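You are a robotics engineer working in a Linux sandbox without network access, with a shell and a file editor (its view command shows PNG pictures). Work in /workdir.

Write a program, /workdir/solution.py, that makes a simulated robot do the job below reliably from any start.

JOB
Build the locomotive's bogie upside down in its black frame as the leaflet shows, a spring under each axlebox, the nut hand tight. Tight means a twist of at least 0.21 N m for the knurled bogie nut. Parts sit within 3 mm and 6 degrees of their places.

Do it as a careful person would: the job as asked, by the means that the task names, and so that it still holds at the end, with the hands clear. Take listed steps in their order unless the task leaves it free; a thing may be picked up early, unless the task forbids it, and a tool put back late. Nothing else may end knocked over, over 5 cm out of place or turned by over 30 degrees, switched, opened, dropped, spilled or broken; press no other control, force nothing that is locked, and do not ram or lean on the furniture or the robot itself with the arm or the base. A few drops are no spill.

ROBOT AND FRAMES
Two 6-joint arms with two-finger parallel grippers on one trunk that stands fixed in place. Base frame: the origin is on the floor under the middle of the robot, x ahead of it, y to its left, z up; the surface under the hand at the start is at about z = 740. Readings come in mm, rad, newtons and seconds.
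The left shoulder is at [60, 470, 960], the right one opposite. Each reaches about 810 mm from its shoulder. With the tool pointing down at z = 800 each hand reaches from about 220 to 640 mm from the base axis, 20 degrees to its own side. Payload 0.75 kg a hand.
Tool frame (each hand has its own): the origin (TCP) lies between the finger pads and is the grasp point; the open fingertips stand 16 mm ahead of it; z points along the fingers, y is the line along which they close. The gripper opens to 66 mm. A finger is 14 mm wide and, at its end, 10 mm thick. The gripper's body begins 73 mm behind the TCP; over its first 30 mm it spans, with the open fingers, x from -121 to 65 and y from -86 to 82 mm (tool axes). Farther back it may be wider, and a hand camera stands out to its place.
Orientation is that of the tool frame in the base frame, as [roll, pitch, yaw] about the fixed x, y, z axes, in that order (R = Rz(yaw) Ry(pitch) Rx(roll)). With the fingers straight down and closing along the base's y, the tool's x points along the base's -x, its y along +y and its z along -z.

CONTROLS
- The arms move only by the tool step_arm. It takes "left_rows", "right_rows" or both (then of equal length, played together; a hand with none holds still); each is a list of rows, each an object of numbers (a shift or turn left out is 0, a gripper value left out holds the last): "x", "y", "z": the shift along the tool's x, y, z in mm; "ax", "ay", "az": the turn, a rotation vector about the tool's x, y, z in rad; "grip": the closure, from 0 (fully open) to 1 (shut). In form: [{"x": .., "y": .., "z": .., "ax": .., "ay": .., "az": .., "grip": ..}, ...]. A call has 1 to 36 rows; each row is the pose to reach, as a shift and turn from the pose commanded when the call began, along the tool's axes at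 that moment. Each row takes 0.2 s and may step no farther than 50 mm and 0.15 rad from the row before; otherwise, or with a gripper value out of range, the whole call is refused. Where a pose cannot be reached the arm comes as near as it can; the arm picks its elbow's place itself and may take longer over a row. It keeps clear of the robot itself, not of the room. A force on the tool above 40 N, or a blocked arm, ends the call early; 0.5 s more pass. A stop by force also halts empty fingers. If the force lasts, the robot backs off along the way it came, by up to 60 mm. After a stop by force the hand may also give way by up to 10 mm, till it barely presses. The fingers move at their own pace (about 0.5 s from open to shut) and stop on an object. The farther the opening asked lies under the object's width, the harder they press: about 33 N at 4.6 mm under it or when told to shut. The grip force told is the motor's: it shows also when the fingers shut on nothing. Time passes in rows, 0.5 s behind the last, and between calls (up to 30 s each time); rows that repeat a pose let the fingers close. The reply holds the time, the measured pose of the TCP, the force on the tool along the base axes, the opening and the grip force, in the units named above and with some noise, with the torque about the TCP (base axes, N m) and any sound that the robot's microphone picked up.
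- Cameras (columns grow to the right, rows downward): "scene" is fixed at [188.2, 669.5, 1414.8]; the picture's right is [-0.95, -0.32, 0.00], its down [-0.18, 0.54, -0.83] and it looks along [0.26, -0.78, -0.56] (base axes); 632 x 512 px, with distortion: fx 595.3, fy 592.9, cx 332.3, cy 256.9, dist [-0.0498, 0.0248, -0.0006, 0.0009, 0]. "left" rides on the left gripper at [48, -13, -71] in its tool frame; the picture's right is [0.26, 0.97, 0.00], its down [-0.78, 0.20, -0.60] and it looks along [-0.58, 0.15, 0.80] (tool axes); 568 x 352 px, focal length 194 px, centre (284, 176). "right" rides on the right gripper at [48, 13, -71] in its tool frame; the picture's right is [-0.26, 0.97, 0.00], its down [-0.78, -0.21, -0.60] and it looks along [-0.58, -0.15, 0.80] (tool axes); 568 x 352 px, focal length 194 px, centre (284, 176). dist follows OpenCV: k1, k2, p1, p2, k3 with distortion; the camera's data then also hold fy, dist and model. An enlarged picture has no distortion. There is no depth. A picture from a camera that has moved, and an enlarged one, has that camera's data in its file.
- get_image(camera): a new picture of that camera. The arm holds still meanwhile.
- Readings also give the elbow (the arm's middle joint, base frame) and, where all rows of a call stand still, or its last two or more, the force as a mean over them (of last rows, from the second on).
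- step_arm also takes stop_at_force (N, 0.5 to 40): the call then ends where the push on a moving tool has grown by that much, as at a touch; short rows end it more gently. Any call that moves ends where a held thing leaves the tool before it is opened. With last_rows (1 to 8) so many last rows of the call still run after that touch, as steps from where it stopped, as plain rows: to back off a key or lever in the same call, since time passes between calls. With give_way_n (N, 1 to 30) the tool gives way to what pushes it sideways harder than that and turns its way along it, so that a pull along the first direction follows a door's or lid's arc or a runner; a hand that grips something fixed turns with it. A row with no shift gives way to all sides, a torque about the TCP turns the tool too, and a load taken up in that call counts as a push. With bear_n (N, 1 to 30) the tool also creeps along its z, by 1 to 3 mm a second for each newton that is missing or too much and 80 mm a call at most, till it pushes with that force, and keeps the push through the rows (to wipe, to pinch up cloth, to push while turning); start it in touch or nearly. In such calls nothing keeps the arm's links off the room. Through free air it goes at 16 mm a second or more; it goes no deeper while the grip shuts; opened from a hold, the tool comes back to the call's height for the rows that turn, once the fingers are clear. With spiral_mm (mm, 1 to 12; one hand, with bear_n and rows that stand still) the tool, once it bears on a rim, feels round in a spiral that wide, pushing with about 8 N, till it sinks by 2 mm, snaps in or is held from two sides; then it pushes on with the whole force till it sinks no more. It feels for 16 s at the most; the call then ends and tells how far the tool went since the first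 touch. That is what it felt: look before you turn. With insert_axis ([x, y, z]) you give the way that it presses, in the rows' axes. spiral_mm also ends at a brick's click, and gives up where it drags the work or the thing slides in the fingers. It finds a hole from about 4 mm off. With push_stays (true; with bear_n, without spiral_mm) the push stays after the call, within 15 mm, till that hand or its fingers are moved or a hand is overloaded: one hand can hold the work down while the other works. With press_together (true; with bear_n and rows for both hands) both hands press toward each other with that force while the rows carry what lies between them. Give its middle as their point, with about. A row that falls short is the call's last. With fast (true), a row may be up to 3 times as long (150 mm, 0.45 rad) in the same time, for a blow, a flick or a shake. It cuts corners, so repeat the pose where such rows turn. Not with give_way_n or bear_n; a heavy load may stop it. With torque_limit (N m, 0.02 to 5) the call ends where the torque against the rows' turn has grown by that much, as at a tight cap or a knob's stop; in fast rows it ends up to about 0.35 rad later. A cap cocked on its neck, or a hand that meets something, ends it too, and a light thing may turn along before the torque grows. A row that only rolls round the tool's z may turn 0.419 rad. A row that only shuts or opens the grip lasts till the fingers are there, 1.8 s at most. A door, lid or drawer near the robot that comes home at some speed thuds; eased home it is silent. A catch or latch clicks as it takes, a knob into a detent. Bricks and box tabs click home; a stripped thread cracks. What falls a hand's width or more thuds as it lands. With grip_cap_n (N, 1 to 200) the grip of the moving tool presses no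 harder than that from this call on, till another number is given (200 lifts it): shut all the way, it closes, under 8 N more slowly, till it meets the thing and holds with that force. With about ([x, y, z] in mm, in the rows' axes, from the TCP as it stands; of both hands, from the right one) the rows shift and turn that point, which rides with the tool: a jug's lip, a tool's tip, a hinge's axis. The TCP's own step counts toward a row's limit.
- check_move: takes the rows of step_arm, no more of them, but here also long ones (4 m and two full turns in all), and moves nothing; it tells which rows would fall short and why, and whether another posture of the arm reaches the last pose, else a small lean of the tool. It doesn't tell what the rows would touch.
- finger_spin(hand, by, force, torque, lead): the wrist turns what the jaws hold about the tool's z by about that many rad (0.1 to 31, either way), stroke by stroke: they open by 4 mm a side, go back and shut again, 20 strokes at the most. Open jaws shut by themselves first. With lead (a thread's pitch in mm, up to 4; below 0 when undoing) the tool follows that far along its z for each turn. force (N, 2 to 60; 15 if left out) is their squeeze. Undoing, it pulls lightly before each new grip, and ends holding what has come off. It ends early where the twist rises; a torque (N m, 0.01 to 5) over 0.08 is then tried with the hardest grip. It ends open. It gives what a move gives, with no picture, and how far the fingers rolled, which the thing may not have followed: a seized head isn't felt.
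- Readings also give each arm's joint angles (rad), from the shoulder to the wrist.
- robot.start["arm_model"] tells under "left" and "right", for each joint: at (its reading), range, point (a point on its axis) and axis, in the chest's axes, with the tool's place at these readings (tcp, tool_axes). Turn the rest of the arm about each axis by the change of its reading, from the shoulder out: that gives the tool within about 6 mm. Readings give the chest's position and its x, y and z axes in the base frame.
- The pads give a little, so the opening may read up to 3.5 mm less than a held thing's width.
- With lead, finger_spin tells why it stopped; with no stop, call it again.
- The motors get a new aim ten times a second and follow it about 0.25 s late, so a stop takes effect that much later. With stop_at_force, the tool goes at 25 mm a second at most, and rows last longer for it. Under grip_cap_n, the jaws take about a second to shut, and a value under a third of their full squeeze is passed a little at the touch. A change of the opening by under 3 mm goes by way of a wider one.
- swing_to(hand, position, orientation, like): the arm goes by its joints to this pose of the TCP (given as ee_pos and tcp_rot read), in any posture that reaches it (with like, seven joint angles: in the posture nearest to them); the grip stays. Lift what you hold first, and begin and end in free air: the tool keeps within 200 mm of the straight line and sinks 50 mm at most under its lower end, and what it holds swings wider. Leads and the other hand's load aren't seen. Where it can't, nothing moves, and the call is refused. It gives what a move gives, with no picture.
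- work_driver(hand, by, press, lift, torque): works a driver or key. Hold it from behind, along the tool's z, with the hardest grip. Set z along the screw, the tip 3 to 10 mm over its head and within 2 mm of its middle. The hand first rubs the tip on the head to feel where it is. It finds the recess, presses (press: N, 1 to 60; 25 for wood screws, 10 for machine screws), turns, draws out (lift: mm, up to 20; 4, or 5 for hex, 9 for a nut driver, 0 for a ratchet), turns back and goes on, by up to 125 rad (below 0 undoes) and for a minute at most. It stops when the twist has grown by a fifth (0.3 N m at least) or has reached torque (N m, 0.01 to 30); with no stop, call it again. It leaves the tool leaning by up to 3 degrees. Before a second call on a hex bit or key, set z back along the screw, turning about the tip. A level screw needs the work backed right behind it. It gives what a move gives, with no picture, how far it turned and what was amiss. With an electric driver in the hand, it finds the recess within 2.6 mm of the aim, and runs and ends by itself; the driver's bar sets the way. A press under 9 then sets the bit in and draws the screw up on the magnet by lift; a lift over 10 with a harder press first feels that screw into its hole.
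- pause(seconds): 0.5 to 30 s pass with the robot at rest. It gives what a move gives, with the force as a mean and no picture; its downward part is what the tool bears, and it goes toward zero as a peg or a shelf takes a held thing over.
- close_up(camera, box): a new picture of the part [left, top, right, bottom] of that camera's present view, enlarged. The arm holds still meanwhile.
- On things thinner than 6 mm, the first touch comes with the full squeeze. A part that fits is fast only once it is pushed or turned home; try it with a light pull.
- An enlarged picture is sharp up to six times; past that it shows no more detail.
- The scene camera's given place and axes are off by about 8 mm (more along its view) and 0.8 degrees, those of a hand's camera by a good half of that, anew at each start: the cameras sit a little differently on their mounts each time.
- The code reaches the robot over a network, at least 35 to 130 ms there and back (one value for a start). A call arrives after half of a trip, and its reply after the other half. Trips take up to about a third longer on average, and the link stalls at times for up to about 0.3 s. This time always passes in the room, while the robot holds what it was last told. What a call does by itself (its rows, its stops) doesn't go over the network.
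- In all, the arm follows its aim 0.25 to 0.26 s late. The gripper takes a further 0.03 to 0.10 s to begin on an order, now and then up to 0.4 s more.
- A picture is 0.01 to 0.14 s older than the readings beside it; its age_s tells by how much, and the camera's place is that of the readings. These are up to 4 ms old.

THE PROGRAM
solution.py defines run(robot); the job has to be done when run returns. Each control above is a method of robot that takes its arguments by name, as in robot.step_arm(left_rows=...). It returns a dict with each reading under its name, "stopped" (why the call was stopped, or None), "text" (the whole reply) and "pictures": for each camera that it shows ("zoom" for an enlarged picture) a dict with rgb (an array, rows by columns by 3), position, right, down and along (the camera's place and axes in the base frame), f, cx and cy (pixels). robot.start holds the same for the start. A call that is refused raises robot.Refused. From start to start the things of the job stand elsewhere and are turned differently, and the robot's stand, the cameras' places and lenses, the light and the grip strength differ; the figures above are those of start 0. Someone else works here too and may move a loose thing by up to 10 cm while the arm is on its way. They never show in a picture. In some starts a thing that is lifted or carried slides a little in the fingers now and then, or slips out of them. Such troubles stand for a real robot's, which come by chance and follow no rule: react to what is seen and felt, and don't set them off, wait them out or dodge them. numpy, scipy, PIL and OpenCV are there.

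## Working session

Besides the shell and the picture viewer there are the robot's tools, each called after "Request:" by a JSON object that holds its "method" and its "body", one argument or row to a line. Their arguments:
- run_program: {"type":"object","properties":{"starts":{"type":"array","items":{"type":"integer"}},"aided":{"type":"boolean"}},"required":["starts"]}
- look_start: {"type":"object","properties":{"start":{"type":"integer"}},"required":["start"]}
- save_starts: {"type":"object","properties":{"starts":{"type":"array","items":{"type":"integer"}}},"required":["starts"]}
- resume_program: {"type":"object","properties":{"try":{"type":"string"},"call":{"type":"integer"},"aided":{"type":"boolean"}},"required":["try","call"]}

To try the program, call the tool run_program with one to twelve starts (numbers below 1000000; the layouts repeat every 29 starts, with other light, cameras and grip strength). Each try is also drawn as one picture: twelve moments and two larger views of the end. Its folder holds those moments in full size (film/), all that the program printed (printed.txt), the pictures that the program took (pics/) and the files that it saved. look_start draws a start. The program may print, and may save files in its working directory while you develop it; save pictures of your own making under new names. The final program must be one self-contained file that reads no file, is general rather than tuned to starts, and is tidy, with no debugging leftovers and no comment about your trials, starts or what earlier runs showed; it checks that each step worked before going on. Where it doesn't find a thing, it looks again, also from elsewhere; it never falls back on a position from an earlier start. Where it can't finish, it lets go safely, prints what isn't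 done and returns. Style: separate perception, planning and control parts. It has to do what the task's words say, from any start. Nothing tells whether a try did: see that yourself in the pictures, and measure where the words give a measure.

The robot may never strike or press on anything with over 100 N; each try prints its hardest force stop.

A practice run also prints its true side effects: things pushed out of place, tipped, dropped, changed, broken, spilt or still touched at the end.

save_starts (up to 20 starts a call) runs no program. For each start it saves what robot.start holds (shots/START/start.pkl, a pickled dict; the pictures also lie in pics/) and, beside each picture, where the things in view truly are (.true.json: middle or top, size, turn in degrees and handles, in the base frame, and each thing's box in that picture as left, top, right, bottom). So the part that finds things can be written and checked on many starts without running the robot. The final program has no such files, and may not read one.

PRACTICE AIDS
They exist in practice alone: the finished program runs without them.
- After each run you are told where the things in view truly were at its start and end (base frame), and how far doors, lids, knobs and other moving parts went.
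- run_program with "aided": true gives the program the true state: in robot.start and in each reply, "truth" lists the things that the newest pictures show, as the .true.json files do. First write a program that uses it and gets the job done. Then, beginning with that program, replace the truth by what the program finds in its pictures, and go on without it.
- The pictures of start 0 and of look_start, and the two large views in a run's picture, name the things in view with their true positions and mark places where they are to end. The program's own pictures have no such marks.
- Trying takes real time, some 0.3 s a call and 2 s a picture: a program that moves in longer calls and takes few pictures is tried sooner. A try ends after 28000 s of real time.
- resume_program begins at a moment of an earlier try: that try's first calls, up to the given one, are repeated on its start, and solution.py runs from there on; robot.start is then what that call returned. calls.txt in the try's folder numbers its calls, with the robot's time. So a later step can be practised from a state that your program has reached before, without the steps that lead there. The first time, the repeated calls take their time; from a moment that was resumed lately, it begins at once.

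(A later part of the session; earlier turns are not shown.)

```bash
cd /workdir && cat src/g_arm.py src/h_eyes.py
```

```text
# ======================================================================================
# Control: one arm, its gripper and its camera
# ======================================================================================

ROW_TIME, MOST_ROWS = 0.2, 36
CLEAR_PIXEL = (284, 80)
BRISK, CARRYING, STEADY, GENTLE = 170.0, 130.0, 70.0, 25.0
PLAY = vec(2.2, 13.0, 5.5, 2.5, 3.0, 3.3) / 1000
DROOP = vec(0, 0.08, 0.02, 0, 0, 0) / 1000
LOAD_DROOP, LOAD_PLAY = vec(0, 7, 1, 9, 16, 0) / 1e6, vec(0, 3.3, 0.5, 1.7, 3, 0) / 1e6
DRAG, FORCE_LIMIT = vec(0, -13.0, 24.0, 0, 0, 0), 38.0
LEAST_TURN = vec(1.0, 1.5, 3.0, 5.0, 1.5, 6.0) / 1000


class Trouble(Exception):
    """A step did not go as planned."""


class Stopped(Trouble):
    """A move was cut short."""


def camera_pose(picture):
    axes = np.array([picture["right"], picture["down"], picture["along"]]).T
    return pose(picture["position"], Rotation.from_matrix(axes).as_matrix())


class Arm:
    """Moves one tool through true poses, making up for the joints' offsets and friction."""

    def __init__(self, robot, side):
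        self.robot, self.side = robot, side
        start = robot.start
        self.chain = Chain(vec(*start["chest position"]) + start["arm_model"][side]["point"][1])
        self.offsets, self.trim = np.zeros(6), np.zeros(6)
        self.take(start)
        self.aim = self.chain.tool(self.read)
        self.nominal_mount = inverse(self.aim) @ camera_pose(start["pictures"][side])
        self.mount = self.nominal_mount
        self.sag, self.heading, self.load = vec(0, 0.033, 0.008, 0, 0, 0), np.zeros(6), 0.0
        self.picture_size = vec(*start["pictures"][side]["rgb"].shape[1::-1])
        self.lens = {key: start["pictures"][side][key] for key in ("f", "cx", "cy")}

    def take(self, reply):
        axes = Rotation.from_euler("xyz", reply[self.side + "_tcp_rot"]).as_matrix()
        self.read = self.chain.joints(pose(reply[self.side + "_ee_pos"], axes))
        self.gap = reply[self.side + "_finger_gap"]
        self.reply = reply

    @property
    def tool(self):
        return self.chain.tool(self.read + self.trim + self.offsets)

    @property
    def overloaded(self):
        return overload(self.read, self.load) > 0.15

    def stalls_on(self, tools):
        """Tells whether the shoulder would have to lift more than it can on the way through the poses."""
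        path = self.chain.joints(np.array([self.tool] + list(tools)))
        return np.maximum(-np.diff(path[:, 1]), 0) @ (overload(path[1:], self.load) > 0.15) > 0.01

    # ---- moving ----

    def play_rows(self, aims, grip=None, **options):
        """Send the aims, in as many calls as it takes."""
        for first in range(0, len(aims), MOST_ROWS):
            batch, back, rows = aims[first:first + MOST_ROWS], inverse(self.aim), []
            for aim in batch:
                step = back @ aim
                rows.append(dict(zip(("x", "y", "z", "ax", "ay", "az"), map(float, np.r_[step[:3, 3], turn_of(step)]))))
                if grip is not None:
                    rows[-1]["grip"] = float(grip)
            try:
                self.take(self.robot.step_arm(**{self.side + "_rows": rows}, **options))
            except self.robot.Refused as refusal:
                raise Stopped(f"a move was refused: {refusal}") from None
            self.aim = batch[-1]
            log("      rows", STATE["calls"], self.side, len(rows), "STOP" if self.reply["stopped"] else "", self.tool[:3, 3], self.gap)  # DEV
            short = [key for key in self.reply if "out of reach" in key]
            if self.reply["stopped"] or short:
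                self.lose_aim()
                raise Stopped(self.reply["stopped"] or short[0])

    def lose_aim(self):
        self.aim = self.chain.tool(self.read)

    def lead(self, q):
        """How far each joint's aim has to lie beyond its angle, against weight and friction."""
        lift = self.chain.rates(q)[2]
        return self.sag + (DROOP + self.load * LOAD_DROOP) * lift + self.heading * (PLAY + self.load * LOAD_PLAY * np.abs(lift))

    def drive(self, way, trust):
        """Take the joints through the angles, each with its lead.

        A joint that has next to no way to go keeps its aim. Trust is the weight that the lag
        seen at the end gets in the estimate of the sag.
        """
        aim, last, moved, aims = self.chain.joints(self.aim), self.read.copy(), np.zeros(6, bool), [self.aim]
        for index, q in enumerate(way):
            ahead = way[min(index + 2, len(way) - 1)] - last
            going = np.abs(ahead) > LEAST_TURN
            self.heading[going], last[going] = np.sign(ahead)[going], q[going]
            moved |= going
            aim = np.where(moved, q + self.lead(q), aim)
            aims += line(aims[-1], self.chain.tool(aim), 48, 0.145)
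        self.play_rows(aims[1:])
        note_lag(self, aim, moved, trust, way)  # DEV
        self.sag += trust * moved * (aim - self.read - self.lead(self.read))

    def bear(self, load):
        """Take up or hand over a weight (N) without moving."""
        aim, change = self.chain.joints(self.aim), (load - self.load) * LOAD_DROOP * self.chain.rates(self.read)[2]
        self.load = load
        if np.abs(change).max() > 0.002:
            self.play_rows([self.chain.tool(aim + share * change) for share in (0.5, 1)])

    def follow(self, tools, speed=STEADY, trust=0.8):
        """Go through the poses, easing in and out, and slowing at corners and where the joints' drag
        would be read as a blow."""
        path = np.vstack([self.read, self.chain.joints(np.array(tools)) - self.trim - self.offsets])
        here = [self.chain.tool(q) for q in path]
        steps = np.array([difference(b, a) for a, b in zip(here, here[1:])])
        lengths, angles = np.linalg.norm(steps[:, :3], axis=1), np.linalg.norm(steps[:, 3:], axis=1)
        bends = np.r_[0, np.linalg.norm(np.diff(steps[:, :3] / np.maximum(lengths, 3)[:, None], axis=0), axis=1)]
        drag = np.abs(np.diff(path, axis=0) @ DRAG) * leverage(path[1:]) * (1 + 0.1 * self.load)
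        spare = np.maximum(FORCE_LIMIT - false_force(path[1:], self.load), 5)
        times = np.max([lengths / speed, angles / min(0.6, speed / 200), drag / spare], 0)
        clock = np.cumsum(np.r_[0, times + bends * speed / 600 + 1e-6])
        count = math.ceil(clock[-1] / ROW_TIME)
        moments = np.arange(1, count + 1) / count * clock[-1]
        moments = np.r_[moments[0] / 8, moments[:-1], moments[-1] - moments[0] / 4, moments[-1]]
        self.drive(np.array([np.interp(moments, clock, column) for column in path.T]).T, trust)

    def go_straight(self, goal, speed=STEADY, trust=0.8):
        self.follow([self.chain.within_reach(tool) for tool in line(self.tool, goal)], speed, trust)

    def creep(self, shift, trust=0.45):
        """Shift the tool by a few millimetres with three joints only, so that the others stay stuck."""
        rates = self.chain.rates(self.read)
        lifter = 2 if self.overloaded else 1
        used = max(([0, lifter, 4], [0, lifter, 3]), key=lambda used: abs(np.linalg.det(rates[:, used])))
        rates, step = rates[:, used], np.zeros(6)
        step[used] = np.linalg.solve(rates.T @ rates + 100 * np.eye(3), rates.T @ shift)
        count = max(2, math.ceil(norm(shift) / GENTLE / ROW_TIME))
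        self.drive([self.read + step * k / count for k in range(1, count + 1)], trust)

    def ease(self, point, aside=0.7, above=0.9, stride=4.0, rounds=10):
        """Creep to the point, to within so much aside and above, or till something bars the way down.

        Tells how far above the point the tool has ended.
        """
        stalls = 0
        for _ in range(rounds):
            start, sag = self.tool[:3, 3], self.sag.copy()
            way = point - start
            if norm(way[:2]) < aside and -2 * above < -way[2] < above or stalls == 2:
                break
            way[2] = np.clip(way[2], -stride, stride) if not -2 * above < -way[2] < above else 0
            self.creep(way)
            barred = way[2] < -0.8 and start[2] - self.tool[2, 3] < -0.25 * way[2]
            stalls = stalls + 1 if barred else 0
            if barred and way[2] < -2:
                self.sag = sag
            log("    ease", way, point - self.tool[:3, 3], self.reply[self.side + "_force"], stalls)  # DEV
        return self.tool[2, 3] - point[2]

    def heave(self, height):
        """Creep straight up, pulling the harder the longer the tool stays down."""
        goal, aim = self.tool[:3, 3] + height * EZ, self.chain.joints(self.aim)
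        self.heading[1:3] = -0.6 if self.overloaded else -1, -1
        aim[1:3] = (self.read + self.lead(self.read))[1:3]
        self.play_rows([self.chain.tool(aim)] * 2)
        for _ in range(10):
            way = goal - self.tool[:3, 3]
            if way[2] < 2:
                return
            self.creep(np.clip(way, -5, 5), trust=0.9)
            log("    heave", goal - self.tool[:3, 3], self.reply[self.side + "_force"])  # DEV
        raise Trouble("the part does not come up")

    def roll(self, angle, step=0.4, **options):
        """Turn the last joint alone."""
        count = 1 + int(abs(angle) / step)
        self.play_rows([self.aim @ pose(rotation=rot_z(angle * k / count)) for k in range(1, count + 1)], **options)

    def open_to(self, gap):
        self.play_rows([self.aim] * 2, grip=np.clip(1 - gap / OPENING, 0, 1))

    # ---- looking ----

    def camera_at(self, tool):
        return tool @ self.mount

    def facing(self, target, axes, distance, pixel=CLEAR_PIXEL):
        """The tool pose with these axes whose camera has the target at that pixel and distance."""
        ray = unit(vec(pixel[0] - self.lens["cx"], pixel[1] - self.lens["cy"], self.lens["f"]))
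        return pose(target - axes @ apply(self.mount, distance * ray), axes)

    def look(self, around=None, magnification=6.0):
        """A picture; if points are given, enlarged to hold them, by magnification at the most."""
        if around is None:
            picture = self.robot.get_image(camera=self.side)["pictures"][self.side]
        else:
            local = apply(inverse(self.camera_at(self.tool)), np.atleast_2d(around))
            pixels = vec(self.lens["cx"], self.lens["cy"]) + self.lens["f"] * local[:, :2] / np.maximum(local[:, 2:], 20)
            pixels = np.clip(pixels, 0, self.picture_size)
            half = self.picture_size / 2 * np.clip((np.ptp(pixels, axis=0) / self.picture_size).max(), 1 / magnification, 1)
            middle = np.clip((pixels.min(0) + pixels.max(0)) / 2, half, self.picture_size - half)
            box = [float(v) for v in np.r_[middle - half, middle + half]]
            picture = self.robot.close_up(camera=self.side, box=box)["pictures"]["zoom"]
        shown = self.chain.joints(camera_pose(picture) @ inverse(self.nominal_mount))
        self.trim = shown - self.read
        view = View(picture, None)
        view.joints, view.gap, view.side = shown, self.gap, self.side
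        self.orient(view)
        keep_view(view, picture)  # DEV
        return view

    def orient(self, view):
        """Give the view its camera's pose and the fingers that screen it, by the present calibration."""
        view.tool = self.chain.tool(view.joints + self.offsets)
        view.camera = self.camera_at(view.tool)
        view.screens = [(fingers(round(view.gap)), view.tool, 0.8)]

# ======================================================================================
# Control: getting to know the hands and the table
# ======================================================================================

def varied(arm, tools, count):
    """So many of the poses, as unlike in their joints as can be, in an order that is quick to visit."""
    joints = arm.chain.joints(np.array(tools)) * vec(2, 3, 2, 2, 2, 0.8)
    chosen = [int(np.argmin(np.linalg.norm(joints - np.median(joints, 0), axis=1)))]
    while len(chosen) < min(count, len(tools)):
        chosen.append(int(np.linalg.norm(joints[:, None] - joints[chosen], axis=2).min(1).argmax()))
    return [tools[index] for index in sorted(chosen, key=lambda index: joints[index, 5])]


def parking(arm):
    return pose((320, arm.chain.shoulder[1], 1020), pointing())


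VIEWING_LEANS = [(0, 0)] + [(lean, aside) for lean in (12, 24, 36, 46) for aside in (-60, -30, 0, 30, 60)] + [
    (12, aside) for aside in (120, 180, 240)]


class Bench:
    """The two arms and what they know of the table."""

    def __init__(self, robot):
        self.robot = robot
        self.left, self.right = Arm(robot, "left"), Arm(robot, "right")
        self.calibration = Calibration([self.left, self.right])
        self.overviews, self.stock, self.move = [], None, None

    def soar(self, arm, goal):
        """Go to a pose high above everything on the table."""
        arm.follow(arm.chain.sweep(arm.tool, goal), BRISK)

    def park(self, arm):
        if self.stock:
            self.cross(arm, parking(arm))
        else:
            self.soar(arm, parking(arm))

    def find_board(self, arm):
        side = np.sign(arm.chain.shoulder[1])
        for x, y, z, yaw, lean in ((330, 70, 1040, 0, 15), (330, 180, 1080, -35, 25), (380, 20, 1000, -20, 0)):
            self.soar(arm, pose((x, side * y, z), pointing(side * rad(yaw), rad(lean), side * rad(yaw))))
            view = arm.look()
            guess = spot_board(view)
            fit = fit_board(view, guess.pose, rough=True)
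            log("board", arm.side, guess.score, fit.score, fit.count, fit.pose[:3, 3])  # DEV
            if guess.score > 0.3 and fit.score > 0.5 and fit.count > 170:
                return view, fit
        raise Trouble("the parts board was not found")

    def calibrate(self, arm):
        """Look at the board from many postures, and at the fingertips."""
        calibration = self.calibration
        view, fit = self.find_board(arm)
        calibration.add(arm, view, fit, "board")
        calibration.solve()
        centre = flat_pose(*calibration.things["board"])[:3, 3]
        tools = [arm.facing(centre, pointing(rad(yaw), rad(lean), arm.chain.bearing(centre) + rad(aside)), distance)
                 for yaw in range(0, 360, 30) for lean in (0, 15, 30, 42) for aside in (-35, 0, 35)
                 for distance in (270, 340)]
        tools = [tool for tool in tools if arm.chain.slack(tool) > 0.03 and tool[2, 3] > TABLE + 165
                 and 290 < tool[0, 3] < centre[0] + 40 and abs(arm.chain.joints(tool)[5]) < 2.3]
        seen_fingers = False
        for index, tool in enumerate(varied(arm, tools, 8)):
            self.soar(arm, tool)
            view = arm.look()
            self.overviews.append((arm, view))
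            fit = fit_board(view, flat_pose(*calibration.things["board"]), rough=True)
            log("  view", fit.score, fit.count, view.joints)  # DEV
            if fit.score > 0.5 and fit.count > 120:
                calibration.add(arm, view, fit, "board")
            if index > 1 and not seen_fingers:
                views = [arm.look(apply(arm.tool, (PAD_X, side * 36, 12)), 4) for side in (1, -1)]
                fit = fit_fingers(views)
                log("  fingers", fit.score)  # DEV
                seen_fingers = fit.score > 0.8
                if seen_fingers:
                    calibration.add(arm, views[0], fit)
            misfits = calibration.solve()
        log(misfits, calibration.values * np.r_[[57.3] * 6, 1, 1, 1, [57.3] * 3], calibration.things)  # DEV

    def get_to_know(self):
        """Calibrate both arms, map the table and find the parts."""
        for arm, other in ((self.left, self.right), (self.right, self.left)):
            self.park(other)
            self.calibrate(arm)
        for arm, view in self.overviews:
            arm.orient(view)
        views, self.overviews = [view for _, view in reversed(self.overviews)], []
        self.stock = Stock(Ground(flat_pose(*self.calibration.things["board"]), views))
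        for view in views:
            self.stock.add_large(view.screened([]), views)
        self.search(self.stock.missing, None)

    # ---- getting about ----

    def cross(self, arm, goal):
        """Take the hand, and what it holds, over everything to the goal; after a stop, higher and more slowly."""
        move = self.move if self.move and self.move.arm is arm else None
        room = self.stock.room(move and move.part)
        load = move and apply(inverse(move.grasp), move.part.kind.shape.vertices)
        for stops in range(5):
            try:
                way = room.route(arm.chain, arm.tool, goal, arm.gap, load, 25 * stops)
                if move and (arm.stalls_on(way) or stops and overload(arm.read, arm.load) > -0.6):
                    for stage in room.hoisting(arm.chain, arm.tool, arm.gap, load, arm.load):
                        arm.follow(stage, CARRYING / 2 / (1 + stops / 2), trust=0)
                        log("  hoist", arm.tool[:3, 3], arm.read, overload(arm.read, arm.load), arm.reply[arm.side + "_force"])  # DEV
                    way = room.route(arm.chain, arm.tool, goal, arm.gap, load, 25 * stops)
                return arm.follow(way, (CARRYING if move else BRISK) / (1 + stops))
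            except Stopped:
                pass
            finally:
                if move:
                    self.feel_hold(move)
        raise Trouble("the arm was stopped on its way")

    def feel_hold(self, move):
        """Note where the carried part now is, provided that the fingers still hold it."""
        move.part.pose = move.arm.tool @ inverse(move.grasp)
        if not move.is_held():
            raise Trouble(f"the {move.part.kind.name} has left the fingers")

    def travel(self, arm, goal):
        """Cross to the goal when the other hand has made way."""
        other = self.left if arm is self.right else self.right
        if norm(other.tool[:3, 3] - parking(other)[:3, 3]) > 30:
            self.park(other)
        self.cross(arm, goal)

    def viewpoint(self, arm, target, distance, without=None, shunned=(), upright=0.0):
        """A tool pose with a steep, free view of the target, if any, and not from the shunned places."""
        room, outward = self.stock.room(without, self.move and self.move.part), arm.chain.bearing(target)
        tools = np.array([arm.facing(target, pointing(rad(yaw), rad(lean), outward + rad(aside)), distance)
                          for yaw in range(0, 360, 20) for lean, aside in VIEWING_LEANS])
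        costs = posture_cost(arm.chain, tools)
        tools, costs = tools[np.isfinite(costs)], costs[np.isfinite(costs)]
        if not len(tools):
            return None
        cameras = tools @ arm.mount
        sights = unit(cameras[:, :3, 3] - target)
        rays = (target + circle(4, 4))[:, None, None] + sights[:, None] * np.arange(6, 150, 3)[:, None]
        costs = 0.1 * costs + np.arccos(sights[:, 2]) + 2 * (rays[..., 2] < at(room.tops, rays)).any(2).mean(0)
        costs += upright * np.abs(cameras[:, 0, 0]) + 0.1 * np.abs(arm.chain.joints(tools) - arm.read).max(1)
        for eye in shunned:
            costs += np.maximum(1 - np.linalg.norm(sights - unit(eye - target), axis=1) / 0.45, 0)
        costs += np.where(room.lack(tools, arm.gap) < 0, 0, np.inf)
        return tools[costs.argmin()] if np.isfinite(costs.min()) else None

    def face(self, arms, target, distance, **wishes):
        """Bring the first of the arms that can see the target to where it does."""
        for arm, farther in itertools.product(arms, (0, 50, 110)):
            tool = self.viewpoint(arm, target, distance + farther, **wishes)
            if tool is not None:
                self.travel(arm, tool)
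                return arm
        return None

    def arms_for(self, point):
        return sorted((self.left, self.right), key=lambda arm: norm(point - arm.chain.shoulder) + 90 * (arm is self.left))

    # ---- searching ----

    def scan(self, arms, target, distance, shunned):
        """Look over a stretch of the table for the parts that are missing."""
        stock = self.stock
        arm = self.face(arms, target, distance, shunned=shunned, upright=0.5)
        if arm:
            if arm.gap > 25:
                arm.open_to(14)
            if set(stock.missing()) & set(LARGE):
                stock.add_large(arm.look())
            view = arm.look(target + distance / 330 * corners((-95, -140, 0), (95, 140, 0)))
            shunned.append(view.eye)
            for kind in stock.missing():
                for spot in stock.spots(kind, view) if kind in SMALL else ():
                    if kind in stock.missing():
                        fit = recognise(kind, arm.look(spot + corners((-25, -25, 0), (25, 25, 0))), spot, stock.ground, stock.bodies())
                        log("  spot", kind.name, spot, fit.score, fit.pose[:3, 3])  # DEV
                        note_fit(STATE["view"], kind, fit)  # DEV
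                        stock.note(kind, fit)

    def clear_up_doubts(self):
        """Look from near by at the spots that may be missing parts."""
        stock, checked = self.stock, []
        doubts, stock.doubts = sorted(stock.doubts, key=lambda doubt: -doubt.margin), []
        for doubt in doubts:
            known = [part.middle for part in stock.parts + [other for other in checked if other.kind is doubt.kind]]
            if doubt.kind in stock.missing() and all(norm(doubt.middle - point) > 11 for point in known) and len(checked) < 6:
                checked.append(doubt)
                arm = self.face(self.arms_for(doubt.middle), doubt.middle, 170)
                if arm:
                    fit = stock.refit(doubt, arm.look(doubt.surroundings))
                    log("  doubt", doubt.kind.name, doubt.middle, doubt.score, fit.score)  # DEV
                    note_fit(STATE["view"], doubt.kind, fit)  # DEV
                    stock.note(doubt.kind, fit)
        stock.doubts = []

    def search(self, wanted, near):
        """Scan about the point, if one is given, and then the whole table twice, while wanted() holds."""
        board = self.stock.ground.board
        rounds = [[(apply(board, (x * way, y, 5)), 330) for y, way in rows for x in columns] for rows, columns in (
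            (((-50, 1), (-290, -1), (190, 1)), (-130, 0, 130)), (((250, -1), (70, 1), (-170, -1), (-390, 1)), (-170, -60, 60, 160)))]
        if near is not None:
            near = vec(*near[:2], TABLE + 5)
            rounds = [[(near, 300)], [(near + shift, 330) for shift in circle(1, 4) * (110, 130, 0)]] + [
                sorted(stations, key=lambda station: norm(station[0] - near)) for stations in rounds]
        shunned = []
        for index, stations in enumerate(rounds):
            earlier = list(shunned)
            for target, distance in stations:
                if wanted():
                    seen_from = list(earlier) * (index > 0)
                    self.scan(self.arms_for(target), target, distance, seen_from)
                    shunned += seen_from[-1:]
            self.clear_up_doubts()
        log("stock", [(part.kind.name, part.middle, round(part.score, 2)) for part in self.stock.loose()], [k.name for k in self.stock.missing()])  # DEV
```

```bash
cd /workdir && cat src/f_room.py src/e_kin.py; cat /tmp/t2.py; cat dev/t_frame.py
```

```text
# ======================================================================================
# Planning: room for the hand
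# ======================================================================================

FAR = 10.0
HAND_BOXES = [((-120, -28, -150), (-56, 28, -92)), ((-56, -14, -140), (-30, 14, -116)), ((26, -24, -102), (67, 24, -72)),
              ((-29, -84, -115), (29, 84, -74)), ((-40, -40, -215), (32, 40, -115))]


def skin_of(low, high, spacing):
    """Points all over the faces of a box."""
    axes = [np.linspace(a, b, 2 + int((b - a) / spacing)) for a, b in zip(low, high)]
    points = np.stack(np.meshgrid(*axes), -1).reshape(-1, 3)
    return points[(np.isclose(points, low) | np.isclose(points, high)).any(1)]


def hand_skin():
    """Points on the shut hand; for each, the way it goes as the hand opens and the extra room it needs."""
    pad = [skin_of((-7, 0, z), (7, 10, z), 4.9) for z in (16, 12, 8, 3, -3, -9, -16, -24, -34)]
    pad = [ring[(np.abs(ring[:, 0]) > 6) | (np.abs(ring[:, 1] - 5) > 4)] for ring in pad]
    blade = [skin_of((x0, y0, z), (x1, y1, z), 16) for z, x0, x1, y0, y1 in (
        (-8, -10, 13.5, 2.4, 12.6), (-16, -12.7, 15, 3.2, 16.3), (-24, -15.6, 16.7, 4, 19.9), (-32, -18.5, 18.2, 4.9, 23.5),
        (-40, -21.3, 19.8, 5.7, 27), (-50, -25, 28, 6.5, 32), (-62, -27, 24, 6.5, 32))]
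    groups = [(np.vstack(points) * (1, side, 1), side, room) for points, room in ((pad, 0), (blade, -2)) for side in (1, -1)]
    for low, high in HAND_BOXES:
        fine, coarse = skin_of(low, high, 14), skin_of(low, high, 26)
        groups.append((np.vstack([fine[fine[:, 2] > -80], coarse[(coarse[:, 2] <= -80) & (coarse[:, 2] > low[2])]]), 0, 3))
    return tuple(np.concatenate(column) for column in zip(*[
        (points, np.full(len(points), side), np.full(len(points), room)) for points, side, room in groups]))


SKIN, SKIN_SIDE, SKIN_ROOM = hand_skin()
FINGER_SKIN, BODY_SKIN = np.flatnonzero(SKIN_SIDE), np.flatnonzero(SKIN_SIDE == 0)
OUTERMOST = np.r_[np.flatnonzero((SKIN[:, 2] == TIP) & (np.abs(SKIN[:, 0]) > 6) & (np.abs(np.abs(SKIN[:, 1]) - 5) > 4)),
                  BODY_SKIN[ConvexHull(SKIN[BODY_SKIN]).vertices]]


def hand_points(tools, gaps, which=slice(None)):
    """The skin of the hand at each of the poses and openings, as [pose, point, axis]."""
    spread_by = (tools[:, :3, 1] * np.reshape(gaps, (-1, 1)) / 2)[:, None] * SKIN_SIDE[which, None]
    return SKIN[which] @ tools[:, :3, :3].transpose(0, 2, 1) + tools[:, None, :3, 3] + spread_by


@functools.lru_cache(maxsize=None)
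def field_of(shape):
    """The distances from the shape, up to FAR, on a grid: its corner, its cell and its values."""
    cell, low = 0.75 if shape.radius < 30 else 1.5, shape.low - FAR
    values = np.full(((shape.high + FAR - low) / cell).astype(int) + 3, FAR, np.float32)
    for hull, planes in zip(shape.hulls, shape.planes):
        block = tuple(slice(int(a / cell), int(b / cell) + 2) for a, b in zip(hull.min(0) - shape.low, hull.max(0) + FAR - low))
        x, y, z = (axis * cell + corner for axis, corner in zip(np.ogrid[block], low))
        height = functools.reduce(np.maximum, (a * x + b * y + c * z + d for a, b, c, d in planes))
        values[block] = np.minimum(values[block], height)
    return low, cell, values


def raised(tools, height):
    tools = np.array(tools)
    tools[..., 2, 3] += height
    return tools


def backed(tools, distance):
    return tools @ pose(-distance * EZ)


class Room:
    """The ground and the bodies (shape, pose) that the hand has to keep clear of."""

    TRAVEL_MARGIN, TRAVEL_SLOPE, TRAVEL_FLOOR = 16.0, 0.7, TABLE + 100

    def __init__(self, ground, bodies):
        self.ground, self.bodies = ground, [(FIXTURES, ground.board)] + bodies

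    def with_body(self, shape, place):
        return Room(self.ground, self.bodies[1:] + [(shape, place)])

    def distances(self, points):
        """Each point's distance from the bodies, the board's sides and the clutter, up to FAR."""
        gaps = np.minimum(points[:, 2] - at(self.ground.canopy, points), FAR)
        low = np.flatnonzero(points[:, 2] < TABLE + BOARD_HEIGHT)
        gaps[low] = np.minimum(gaps[low], self.ground.beyond_board(points[low]))
        low = np.flatnonzero(points[:, 2] < at(self.skyline, points))
        x, y, z = points[low].T
        for shape, place in self.bodies:
            box = apply(place, shape.box_corners)
            (x0, y0, _), (x1, y1, z1) = box.min(0) - FAR, box.max(0) + FAR
            near = low[(x > x0) & (x < x1) & (y > y0) & (y < y1) & (z < z1)]
            if len(near):
                corner, cell, values = field_of(shape)
                cells = (apply(inverse(place), points[near]) - corner) / cell
                gaps[near] = np.minimum(gaps[near], map_coordinates(values, cells.T, order=1, cval=FAR))
        return gaps

    def clearance(self, tools, gaps, which=slice(None)):
        """How far the hand stays from everything but the ground under it, for each pose and opening."""
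        points = hand_points(tools, gaps, which)
        return (self.distances(points.reshape(-1, 3)).reshape(len(tools), -1) - SKIN_ROOM[which]).min(1)

    def height(self, tools, gaps):
        """How high the hand stands over the table or the board."""
        points = hand_points(tools, gaps, OUTERMOST)
        return (points[..., 2] - self.ground.level(points) - SKIN_ROOM[OUTERMOST]).min(1)

    def tops(self):
        """A map of the bodies' heights (zero where there is none)."""
        tops = np.zeros(GRID.shape[:2], np.float32)
        hulls = [apply(place, hull) for shape, place in self.bodies for hull in shape.hulls]
        for hull in sorted(hulls, key=lambda hull: hull[:, 2].max()):
            cells = ((hull[:, 1::-1] - GRID_LOW[::-1]) / CELL).round().astype(np.int32)
            cv2.fillConvexPoly(tops, cv2.convexHull(cells), float(hull[:, 2].max()))
        return tops

    def skyline(self):
        """A map of the height above which no body is near."""
        return cv2.dilate(self.tops, np.ones((round(2 * FAR / CELL) + 1,) * 2)) + FAR

    def ceiling(self):
        """A map of the least height to travel at."""
        tops = np.maximum(np.maximum(self.tops, self.ground.canopy), TABLE + 28).astype(np.float32)
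        return cv2.dilate(tops, disc(self.TRAVEL_MARGIN / CELL)) + self.TRAVEL_MARGIN

    def free(self):
        """A map of the distance to the nearest thing or edge."""
        bare = self.ground.open & (self.tops == 0) & (np.abs(self.ground.outside) > CELL)
        return cv2.distanceTransform(bare.astype(np.uint8), cv2.DIST_L2, 3) * CELL

    def lack(self, tools, gap, load=None, floor=0.0):
        """By how much each pose is too low to travel at; load holds points in the tool's axes."""
        points = hand_points(tools, gap)
        if load is not None:
            points = np.concatenate([points, load @ tools[:, :3, :3].transpose(0, 2, 1) + tools[:, None, :3, 3]], 1)
        return (np.maximum(at(self.ceiling, points), np.reshape(floor, (-1, 1))) - points[..., 2]).max(1)

    def route(self, chain, start, goal, gap, load=None, higher=0.0):
        """Poses from the start up, over all that stands in the way or may have been put there, and down to the goal."""
        way = np.array([start] + chain.sweep(start, goal))
        along = np.cumsum(np.r_[0, np.linalg.norm(np.diff(way[:, :2, 3], axis=0), axis=1)])
        lifted, floor = way, (self.TRAVEL_FLOOR + higher) * (np.minimum(along, along[-1] - along) > 30)
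        for _ in range(2):
            least = lifted[:, 2, 3] + self.lack(lifted, gap, load, floor)
            heights = (least - self.TRAVEL_SLOPE * np.abs(along[:, None] - along)).max(1)
            heights = np.maximum(heights, lifted[:, 2, 3])
            lifted = np.array([chain.within_reach(tool) for tool in raised(way, heights - way[:, 2, 3])])
        return line(start, lifted[0]) + list(lifted[1:]) + line(lifted[-1], goal)

    def hoisting(self, chain, start, gap, load, weight):
        """Stages of poses that bring in a load which is too heavy for the shoulder where it is.

        The elbow lifts it and the wrist tucks it under the forearm; only then does the shoulder
        rise and the elbow bend. These two never work against each other, which would read as a blow.
        """
        first, best = chain.joints(start), None
        most_lift = max(first[2] - CRANK - 0.22, 0)
        for lift in np.unique(np.minimum(np.arange(0, 0.6, 0.08), most_lift)):
            wrists = [backed(chain.tool(q), HAND)[:3, 3] for q in (first, first - lift * np.eye(6)[2])]
            lifted = chain.joints(shifted(start, wrists[1] - wrists[0]))
            for swivel, bend, roll in itertools.product((0, -0.5, 0.5, -0.9, 0.9), (1.0, 1.5, 1.85, 2.12), (0, -0.7, 0.7)):
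                tucked = np.r_[lifted[:3], swivel, max(bend, lifted[4]), np.clip(lifted[5] + roll, -2.8, 2.8)]
                cost = 10 * max(overload(tucked, weight), 0) + leverage(tucked) + 0.3 * np.abs(tucked - lifted).sum()
                if best is None or cost < best[0]:
                    tools = np.array([chain.tool(q) for q in np.linspace(lifted, tucked, 7)])
                    cost += max(self.lack(tools, gap, load).max(), 0) ** 2 / 30
                    if best is None or cost < best[0]:
                        best = cost, lifted, tucked
        _, lifted, tucked = best
        risen = tucked - vec(0, 0.33, 0.04, 0, 0, 0)
        stations = [first, lifted, tucked, risen, risen + vec(0, 0.02, 0.45, 0, -0.3, 0)]
        return [[chain.tool(q) for q in np.linspace(a, b, 13)[1:]] for a, b in zip(stations, stations[1:])]

# ======================================================================================
# Planning: the arm's kinematics
# ======================================================================================

UPPER_ARM, FOREARM, HAND, OPENING = vec(60.0, 0.0, 300.0), 300.0, 199.7, 66.0
CRANK = math.atan2(UPPER_ARM[0], UPPER_ARM[2])
JOINT_LOW = vec(-2.9, -1.55, 0.50, -2.4, 0.28, -2.9)
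JOINT_HIGH = vec(2.9, 1.19, 2.75, 2.4, 2.12, 2.9)
LINK_WEIGHTS, SHOULDER_LIFT = (19.8, 10.9, 3.3), 10.3


def pointing(yaw=0.0, lean=0.0, bearing=0.0):
    """Tool axes with the fingers down, turned by yaw, their tips swung out by lean toward bearing."""
    return turn(lean * vec(math.sin(bearing), -math.cos(bearing), 0)) @ rot_z(yaw) @ np.diag([-1.0, 1.0, -1.0])


class Chain:
    """The six joints of one arm, from the shoulder out."""

    def __init__(self, shoulder):
        self.shoulder = np.asarray(shoulder, float)

    def tool(self, q):
        upper = rot_z(q[0]) @ rot_y(q[1])
        fore = upper @ rot_y(q[2])
        hand = fore @ rot_z(q[3]) @ rot_y(q[4]) @ rot_z(q[5])
        return pose(self.shoulder + upper @ UPPER_ARM + FOREARM * fore[:, 2] + HAND * hand[:, 2], hand)

    def rates(self, q):
        """How the tool's position changes with each joint, as [axis, joint]."""
        here = self.tool(q)[:3, 3]
        return np.array([self.tool(q + 1e-4 * axis)[:3, 3] - here for axis in np.eye(6)]).T / 1e-4

    def joints(self, tools):
        """The elbow-up joint angles for one tool pose or a stack of them."""
        x, y, z = np.moveaxis(tools[..., :3, 3] - HAND * tools[..., :3, 2] - self.shoulder, -1, 0)
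        upper = norm(UPPER_ARM)
        bend = np.arccos(np.clip((x * x + y * y + z * z - upper ** 2 - FOREARM ** 2) / (2 * upper * FOREARM), -1, 1))
        waist = np.arctan2(y, x)
        rise = np.arctan2(np.hypot(x, y), z) - np.arctan2(FOREARM * np.sin(bend), upper + FOREARM * np.cos(bend))
        cw, sw, cp, sp = np.cos(waist), np.sin(waist), np.cos(rise + bend), np.sin(rise + bend)
        fore = np.stack([np.stack(axis, -1) for axis in ((cw * cp, sw * cp, -sp), (-sw, cw, 0 * sw),
                                                         (cw * sp, sw * sp, cp))], -2)
        m = fore @ tools[..., :3, :3]
        return np.stack([waist, rise - CRANK, bend + CRANK, np.arctan2(m[..., 1, 2], m[..., 0, 2]),
                         np.arccos(np.clip(m[..., 2, 2], -1, 1)), np.arctan2(m[..., 2, 1], -m[..., 2, 0])], -1)

    def slack(self, tools):
        """How far the joints stay from their limits (below zero: out of reach)."""
        q = self.joints(tools)
        return np.minimum(q - JOINT_LOW, JOINT_HIGH - q).min(-1)

    def bearing(self, point):
        return math.atan2(point[1] - self.shoulder[1], point[0] - self.shoulder[0])

    def within_reach(self, tool):
        """The pose drawn in toward the shoulder as far as the elbow needs."""
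        inward = -rot_z(self.bearing(tool[:3, 3]))[:, 0]
        for _ in range(60):
            if self.joints(tool)[2] > JOINT_LOW[2]:
                break
            tool = shifted(tool, 2 * inward)
        return tool

    def sweep(self, a, b):
        """Tool poses from a to b with all joints turning evenly, never sagging under the line."""
        qa, qb = self.joints(a), self.joints(b)
        count = 1 + int(max(norm(b[:3, 3] - a[:3, 3]) / 12, np.abs(qb - qa).max() / 0.06))
        tools = []
        for share in np.arange(1, count + 1) / count:
            tool = self.tool(qa + share * (qb - qa))
            level = shifted(tool, EZ * (a[2, 3] + share * (b[2, 3] - a[2, 3]) - tool[2, 3]))
            tools.append(level if self.slack(level) > -0.05 else tool)
        return tools


def leverage(q):
    """How much a stretched elbow magnifies the joints' friction in the force that is read."""
    return 1 / np.sin(np.clip(q[..., 2] - CRANK, 0.2, HALF / 2))


def levers(q):
    """How far the upper arm, the forearm and the hand each reach out from the shoulder's axis."""
    pitch, swivel, bend = q[..., 1] + q[..., 2], q[..., 3], q[..., 4]
    return (norm(UPPER_ARM) * np.sin(q[..., 1] + CRANK), FOREARM * np.sin(pitch),
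            HAND * (np.cos(bend) * np.sin(pitch) + np.sin(bend) * np.cos(swivel) * np.cos(pitch)))


def false_force(q, weight):
    """The force (N) that friction may show in a slow move through free air."""
    return 3 + (4.5 + 0.45 * weight + 0.027 * sum(levers(q)[1:])) * leverage(q)


def overload(q, weight):
    """By how much (N m) the arm and its load weigh more than the shoulder lifts with ease."""
    return sum((share + weight) * lever for share, lever in zip(LINK_WEIGHTS, levers(q))) / 1000 - SHOULDER_LIFT


def line(a, b, step=6.0, swing_step=0.05):
    """Poses along the straight way from a to b."""
    way = difference(b, a)
    count = 1 + int(max(norm(way[:3]) / step, norm(way[3:]) / swing_step))
    return [nudged(a, way * k / count) for k in range(1, count + 1)]
exec(open('/workdir/dev/t_held.py').read().split("if __name__")[0]); exec(open('/tmp/fh.py').read())
C=[]
for r,n,k,p,cam,tool,gap,g,s in pickle.load(open('/tmp/held.pk','rb')):
    v=View(p,cam); v.tool,v.gap,v.n=tool,gap,n; v.screens=[(fingers(round(gap)),tool,0.8)]; C.append((r,n,BYNAME[k],v,g,s))
PEN,GRAIN=float(sys.argv[1]),float(sys.argv[2])
C2=[]; ims=[]; lab=[]
for r,n,k,v,g,s in C:
    f=fit_held2(k,v,g); d=difference(inverse(v.tool)@f.pose,inverse(g))
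    if norm(d[:3])>1.0 or norm(d[3:])>0.05:
        print(r,n,k.name,round(s,2),round(f.score,2),d*np.r_[1,1,1,57,57,57])
        c=v.cut(f.pose[:3,3],k.shape.radius+7,0.01) if k in SMALL else v; ims.append(draw(c,[(k.shape,f.pose)],330/c.size[0],0.7)); lab.append('%s %d'%(r,n))
    C2.append((r,n,k,v,inverse(f.pose)@v.tool,s))
if ims: tile(ims[:16],4,labels=lab[:16])
evaluate(C2,fit_held2)
exec(open('/workdir/dev/env.py').read())
import glob
def cases(run,kind):
    R=Run(run); out=[]
    for f in sorted(glob.glob(R.d+'/job_*[0-9].pk')):
        j=load_job(f); e=[s for s in j.seats if not s.part]
        if e and e[0].kind is kind: break
    fits=R.fits; first=[i for i,f in enumerate(fits) if f[1]==kind.name and i+1<len(fits) and fits[i+1][1]=='frame' and fits[i+1][0]==f[0]+1 and R.view(f[0]).gap<45][0]
    grasp=inverse(fits[first][2])@R.view(fits[first][0]).tool
    part=min([p for p in j.stock.loose() if p.kind is kind],key=lambda p:norm(p.middle-j.right.chain.shoulder))
    zoom=None
    for f in fits[first-1:first+9]:
        v=R.view(f[0])
        if f[1]=='frame' and abs(v.gap-R.view(fits[first][0]).gap)<2: out.append((v,zoom))
        zoom=v if f[1]==kind.name else None
    return j,part,grasp,out
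def screened(view,bodies,m):
    view=copy.copy(view); view.screens=view.screens+[(s,p,m) for s,p in bodies]; return view
if __name__=='__main__':
  for run in ('048_5','048_0','043_1','043_6','039_10'):
    j,part,grasp,V=cases(run,KEEP_PLATE); S=j.stock; F=S.frame.pose
    for v,z in V[:4]:
        part.pose=v.tool@inverse(grasp); riders=[p for p in S.parts if p.seat and p.kind is not SPRING]
        whole=Group([(FRAME.shape,np.eye(4))]+[(p.kind.shape,p.seat.pose) for p in riders]); s='%s %d'%(run,v.n)
        for m in (-0.3,2,4):
            w=screened(v,[part.body],m); D=[]
            for d in ((0,0),(3,0),(-3,0),(0,3),(0,-3)):
                st=shifted(F,vec(*d,0)); fit=fit_edges(whole,st,[w],FRAME_NEARBY,(7,5,3,2),flat_pose(*st[:2,3],yaw_of(st))); D.append(difference(fit.pose,F)[:3])
                if d==(0,0): f0=fit
            s+=' | %.2f %d %s sd %.1f'%(f0.score,f0.count,np.round(D[0],1),norm(np.std(D,0)))
        print(s)
```

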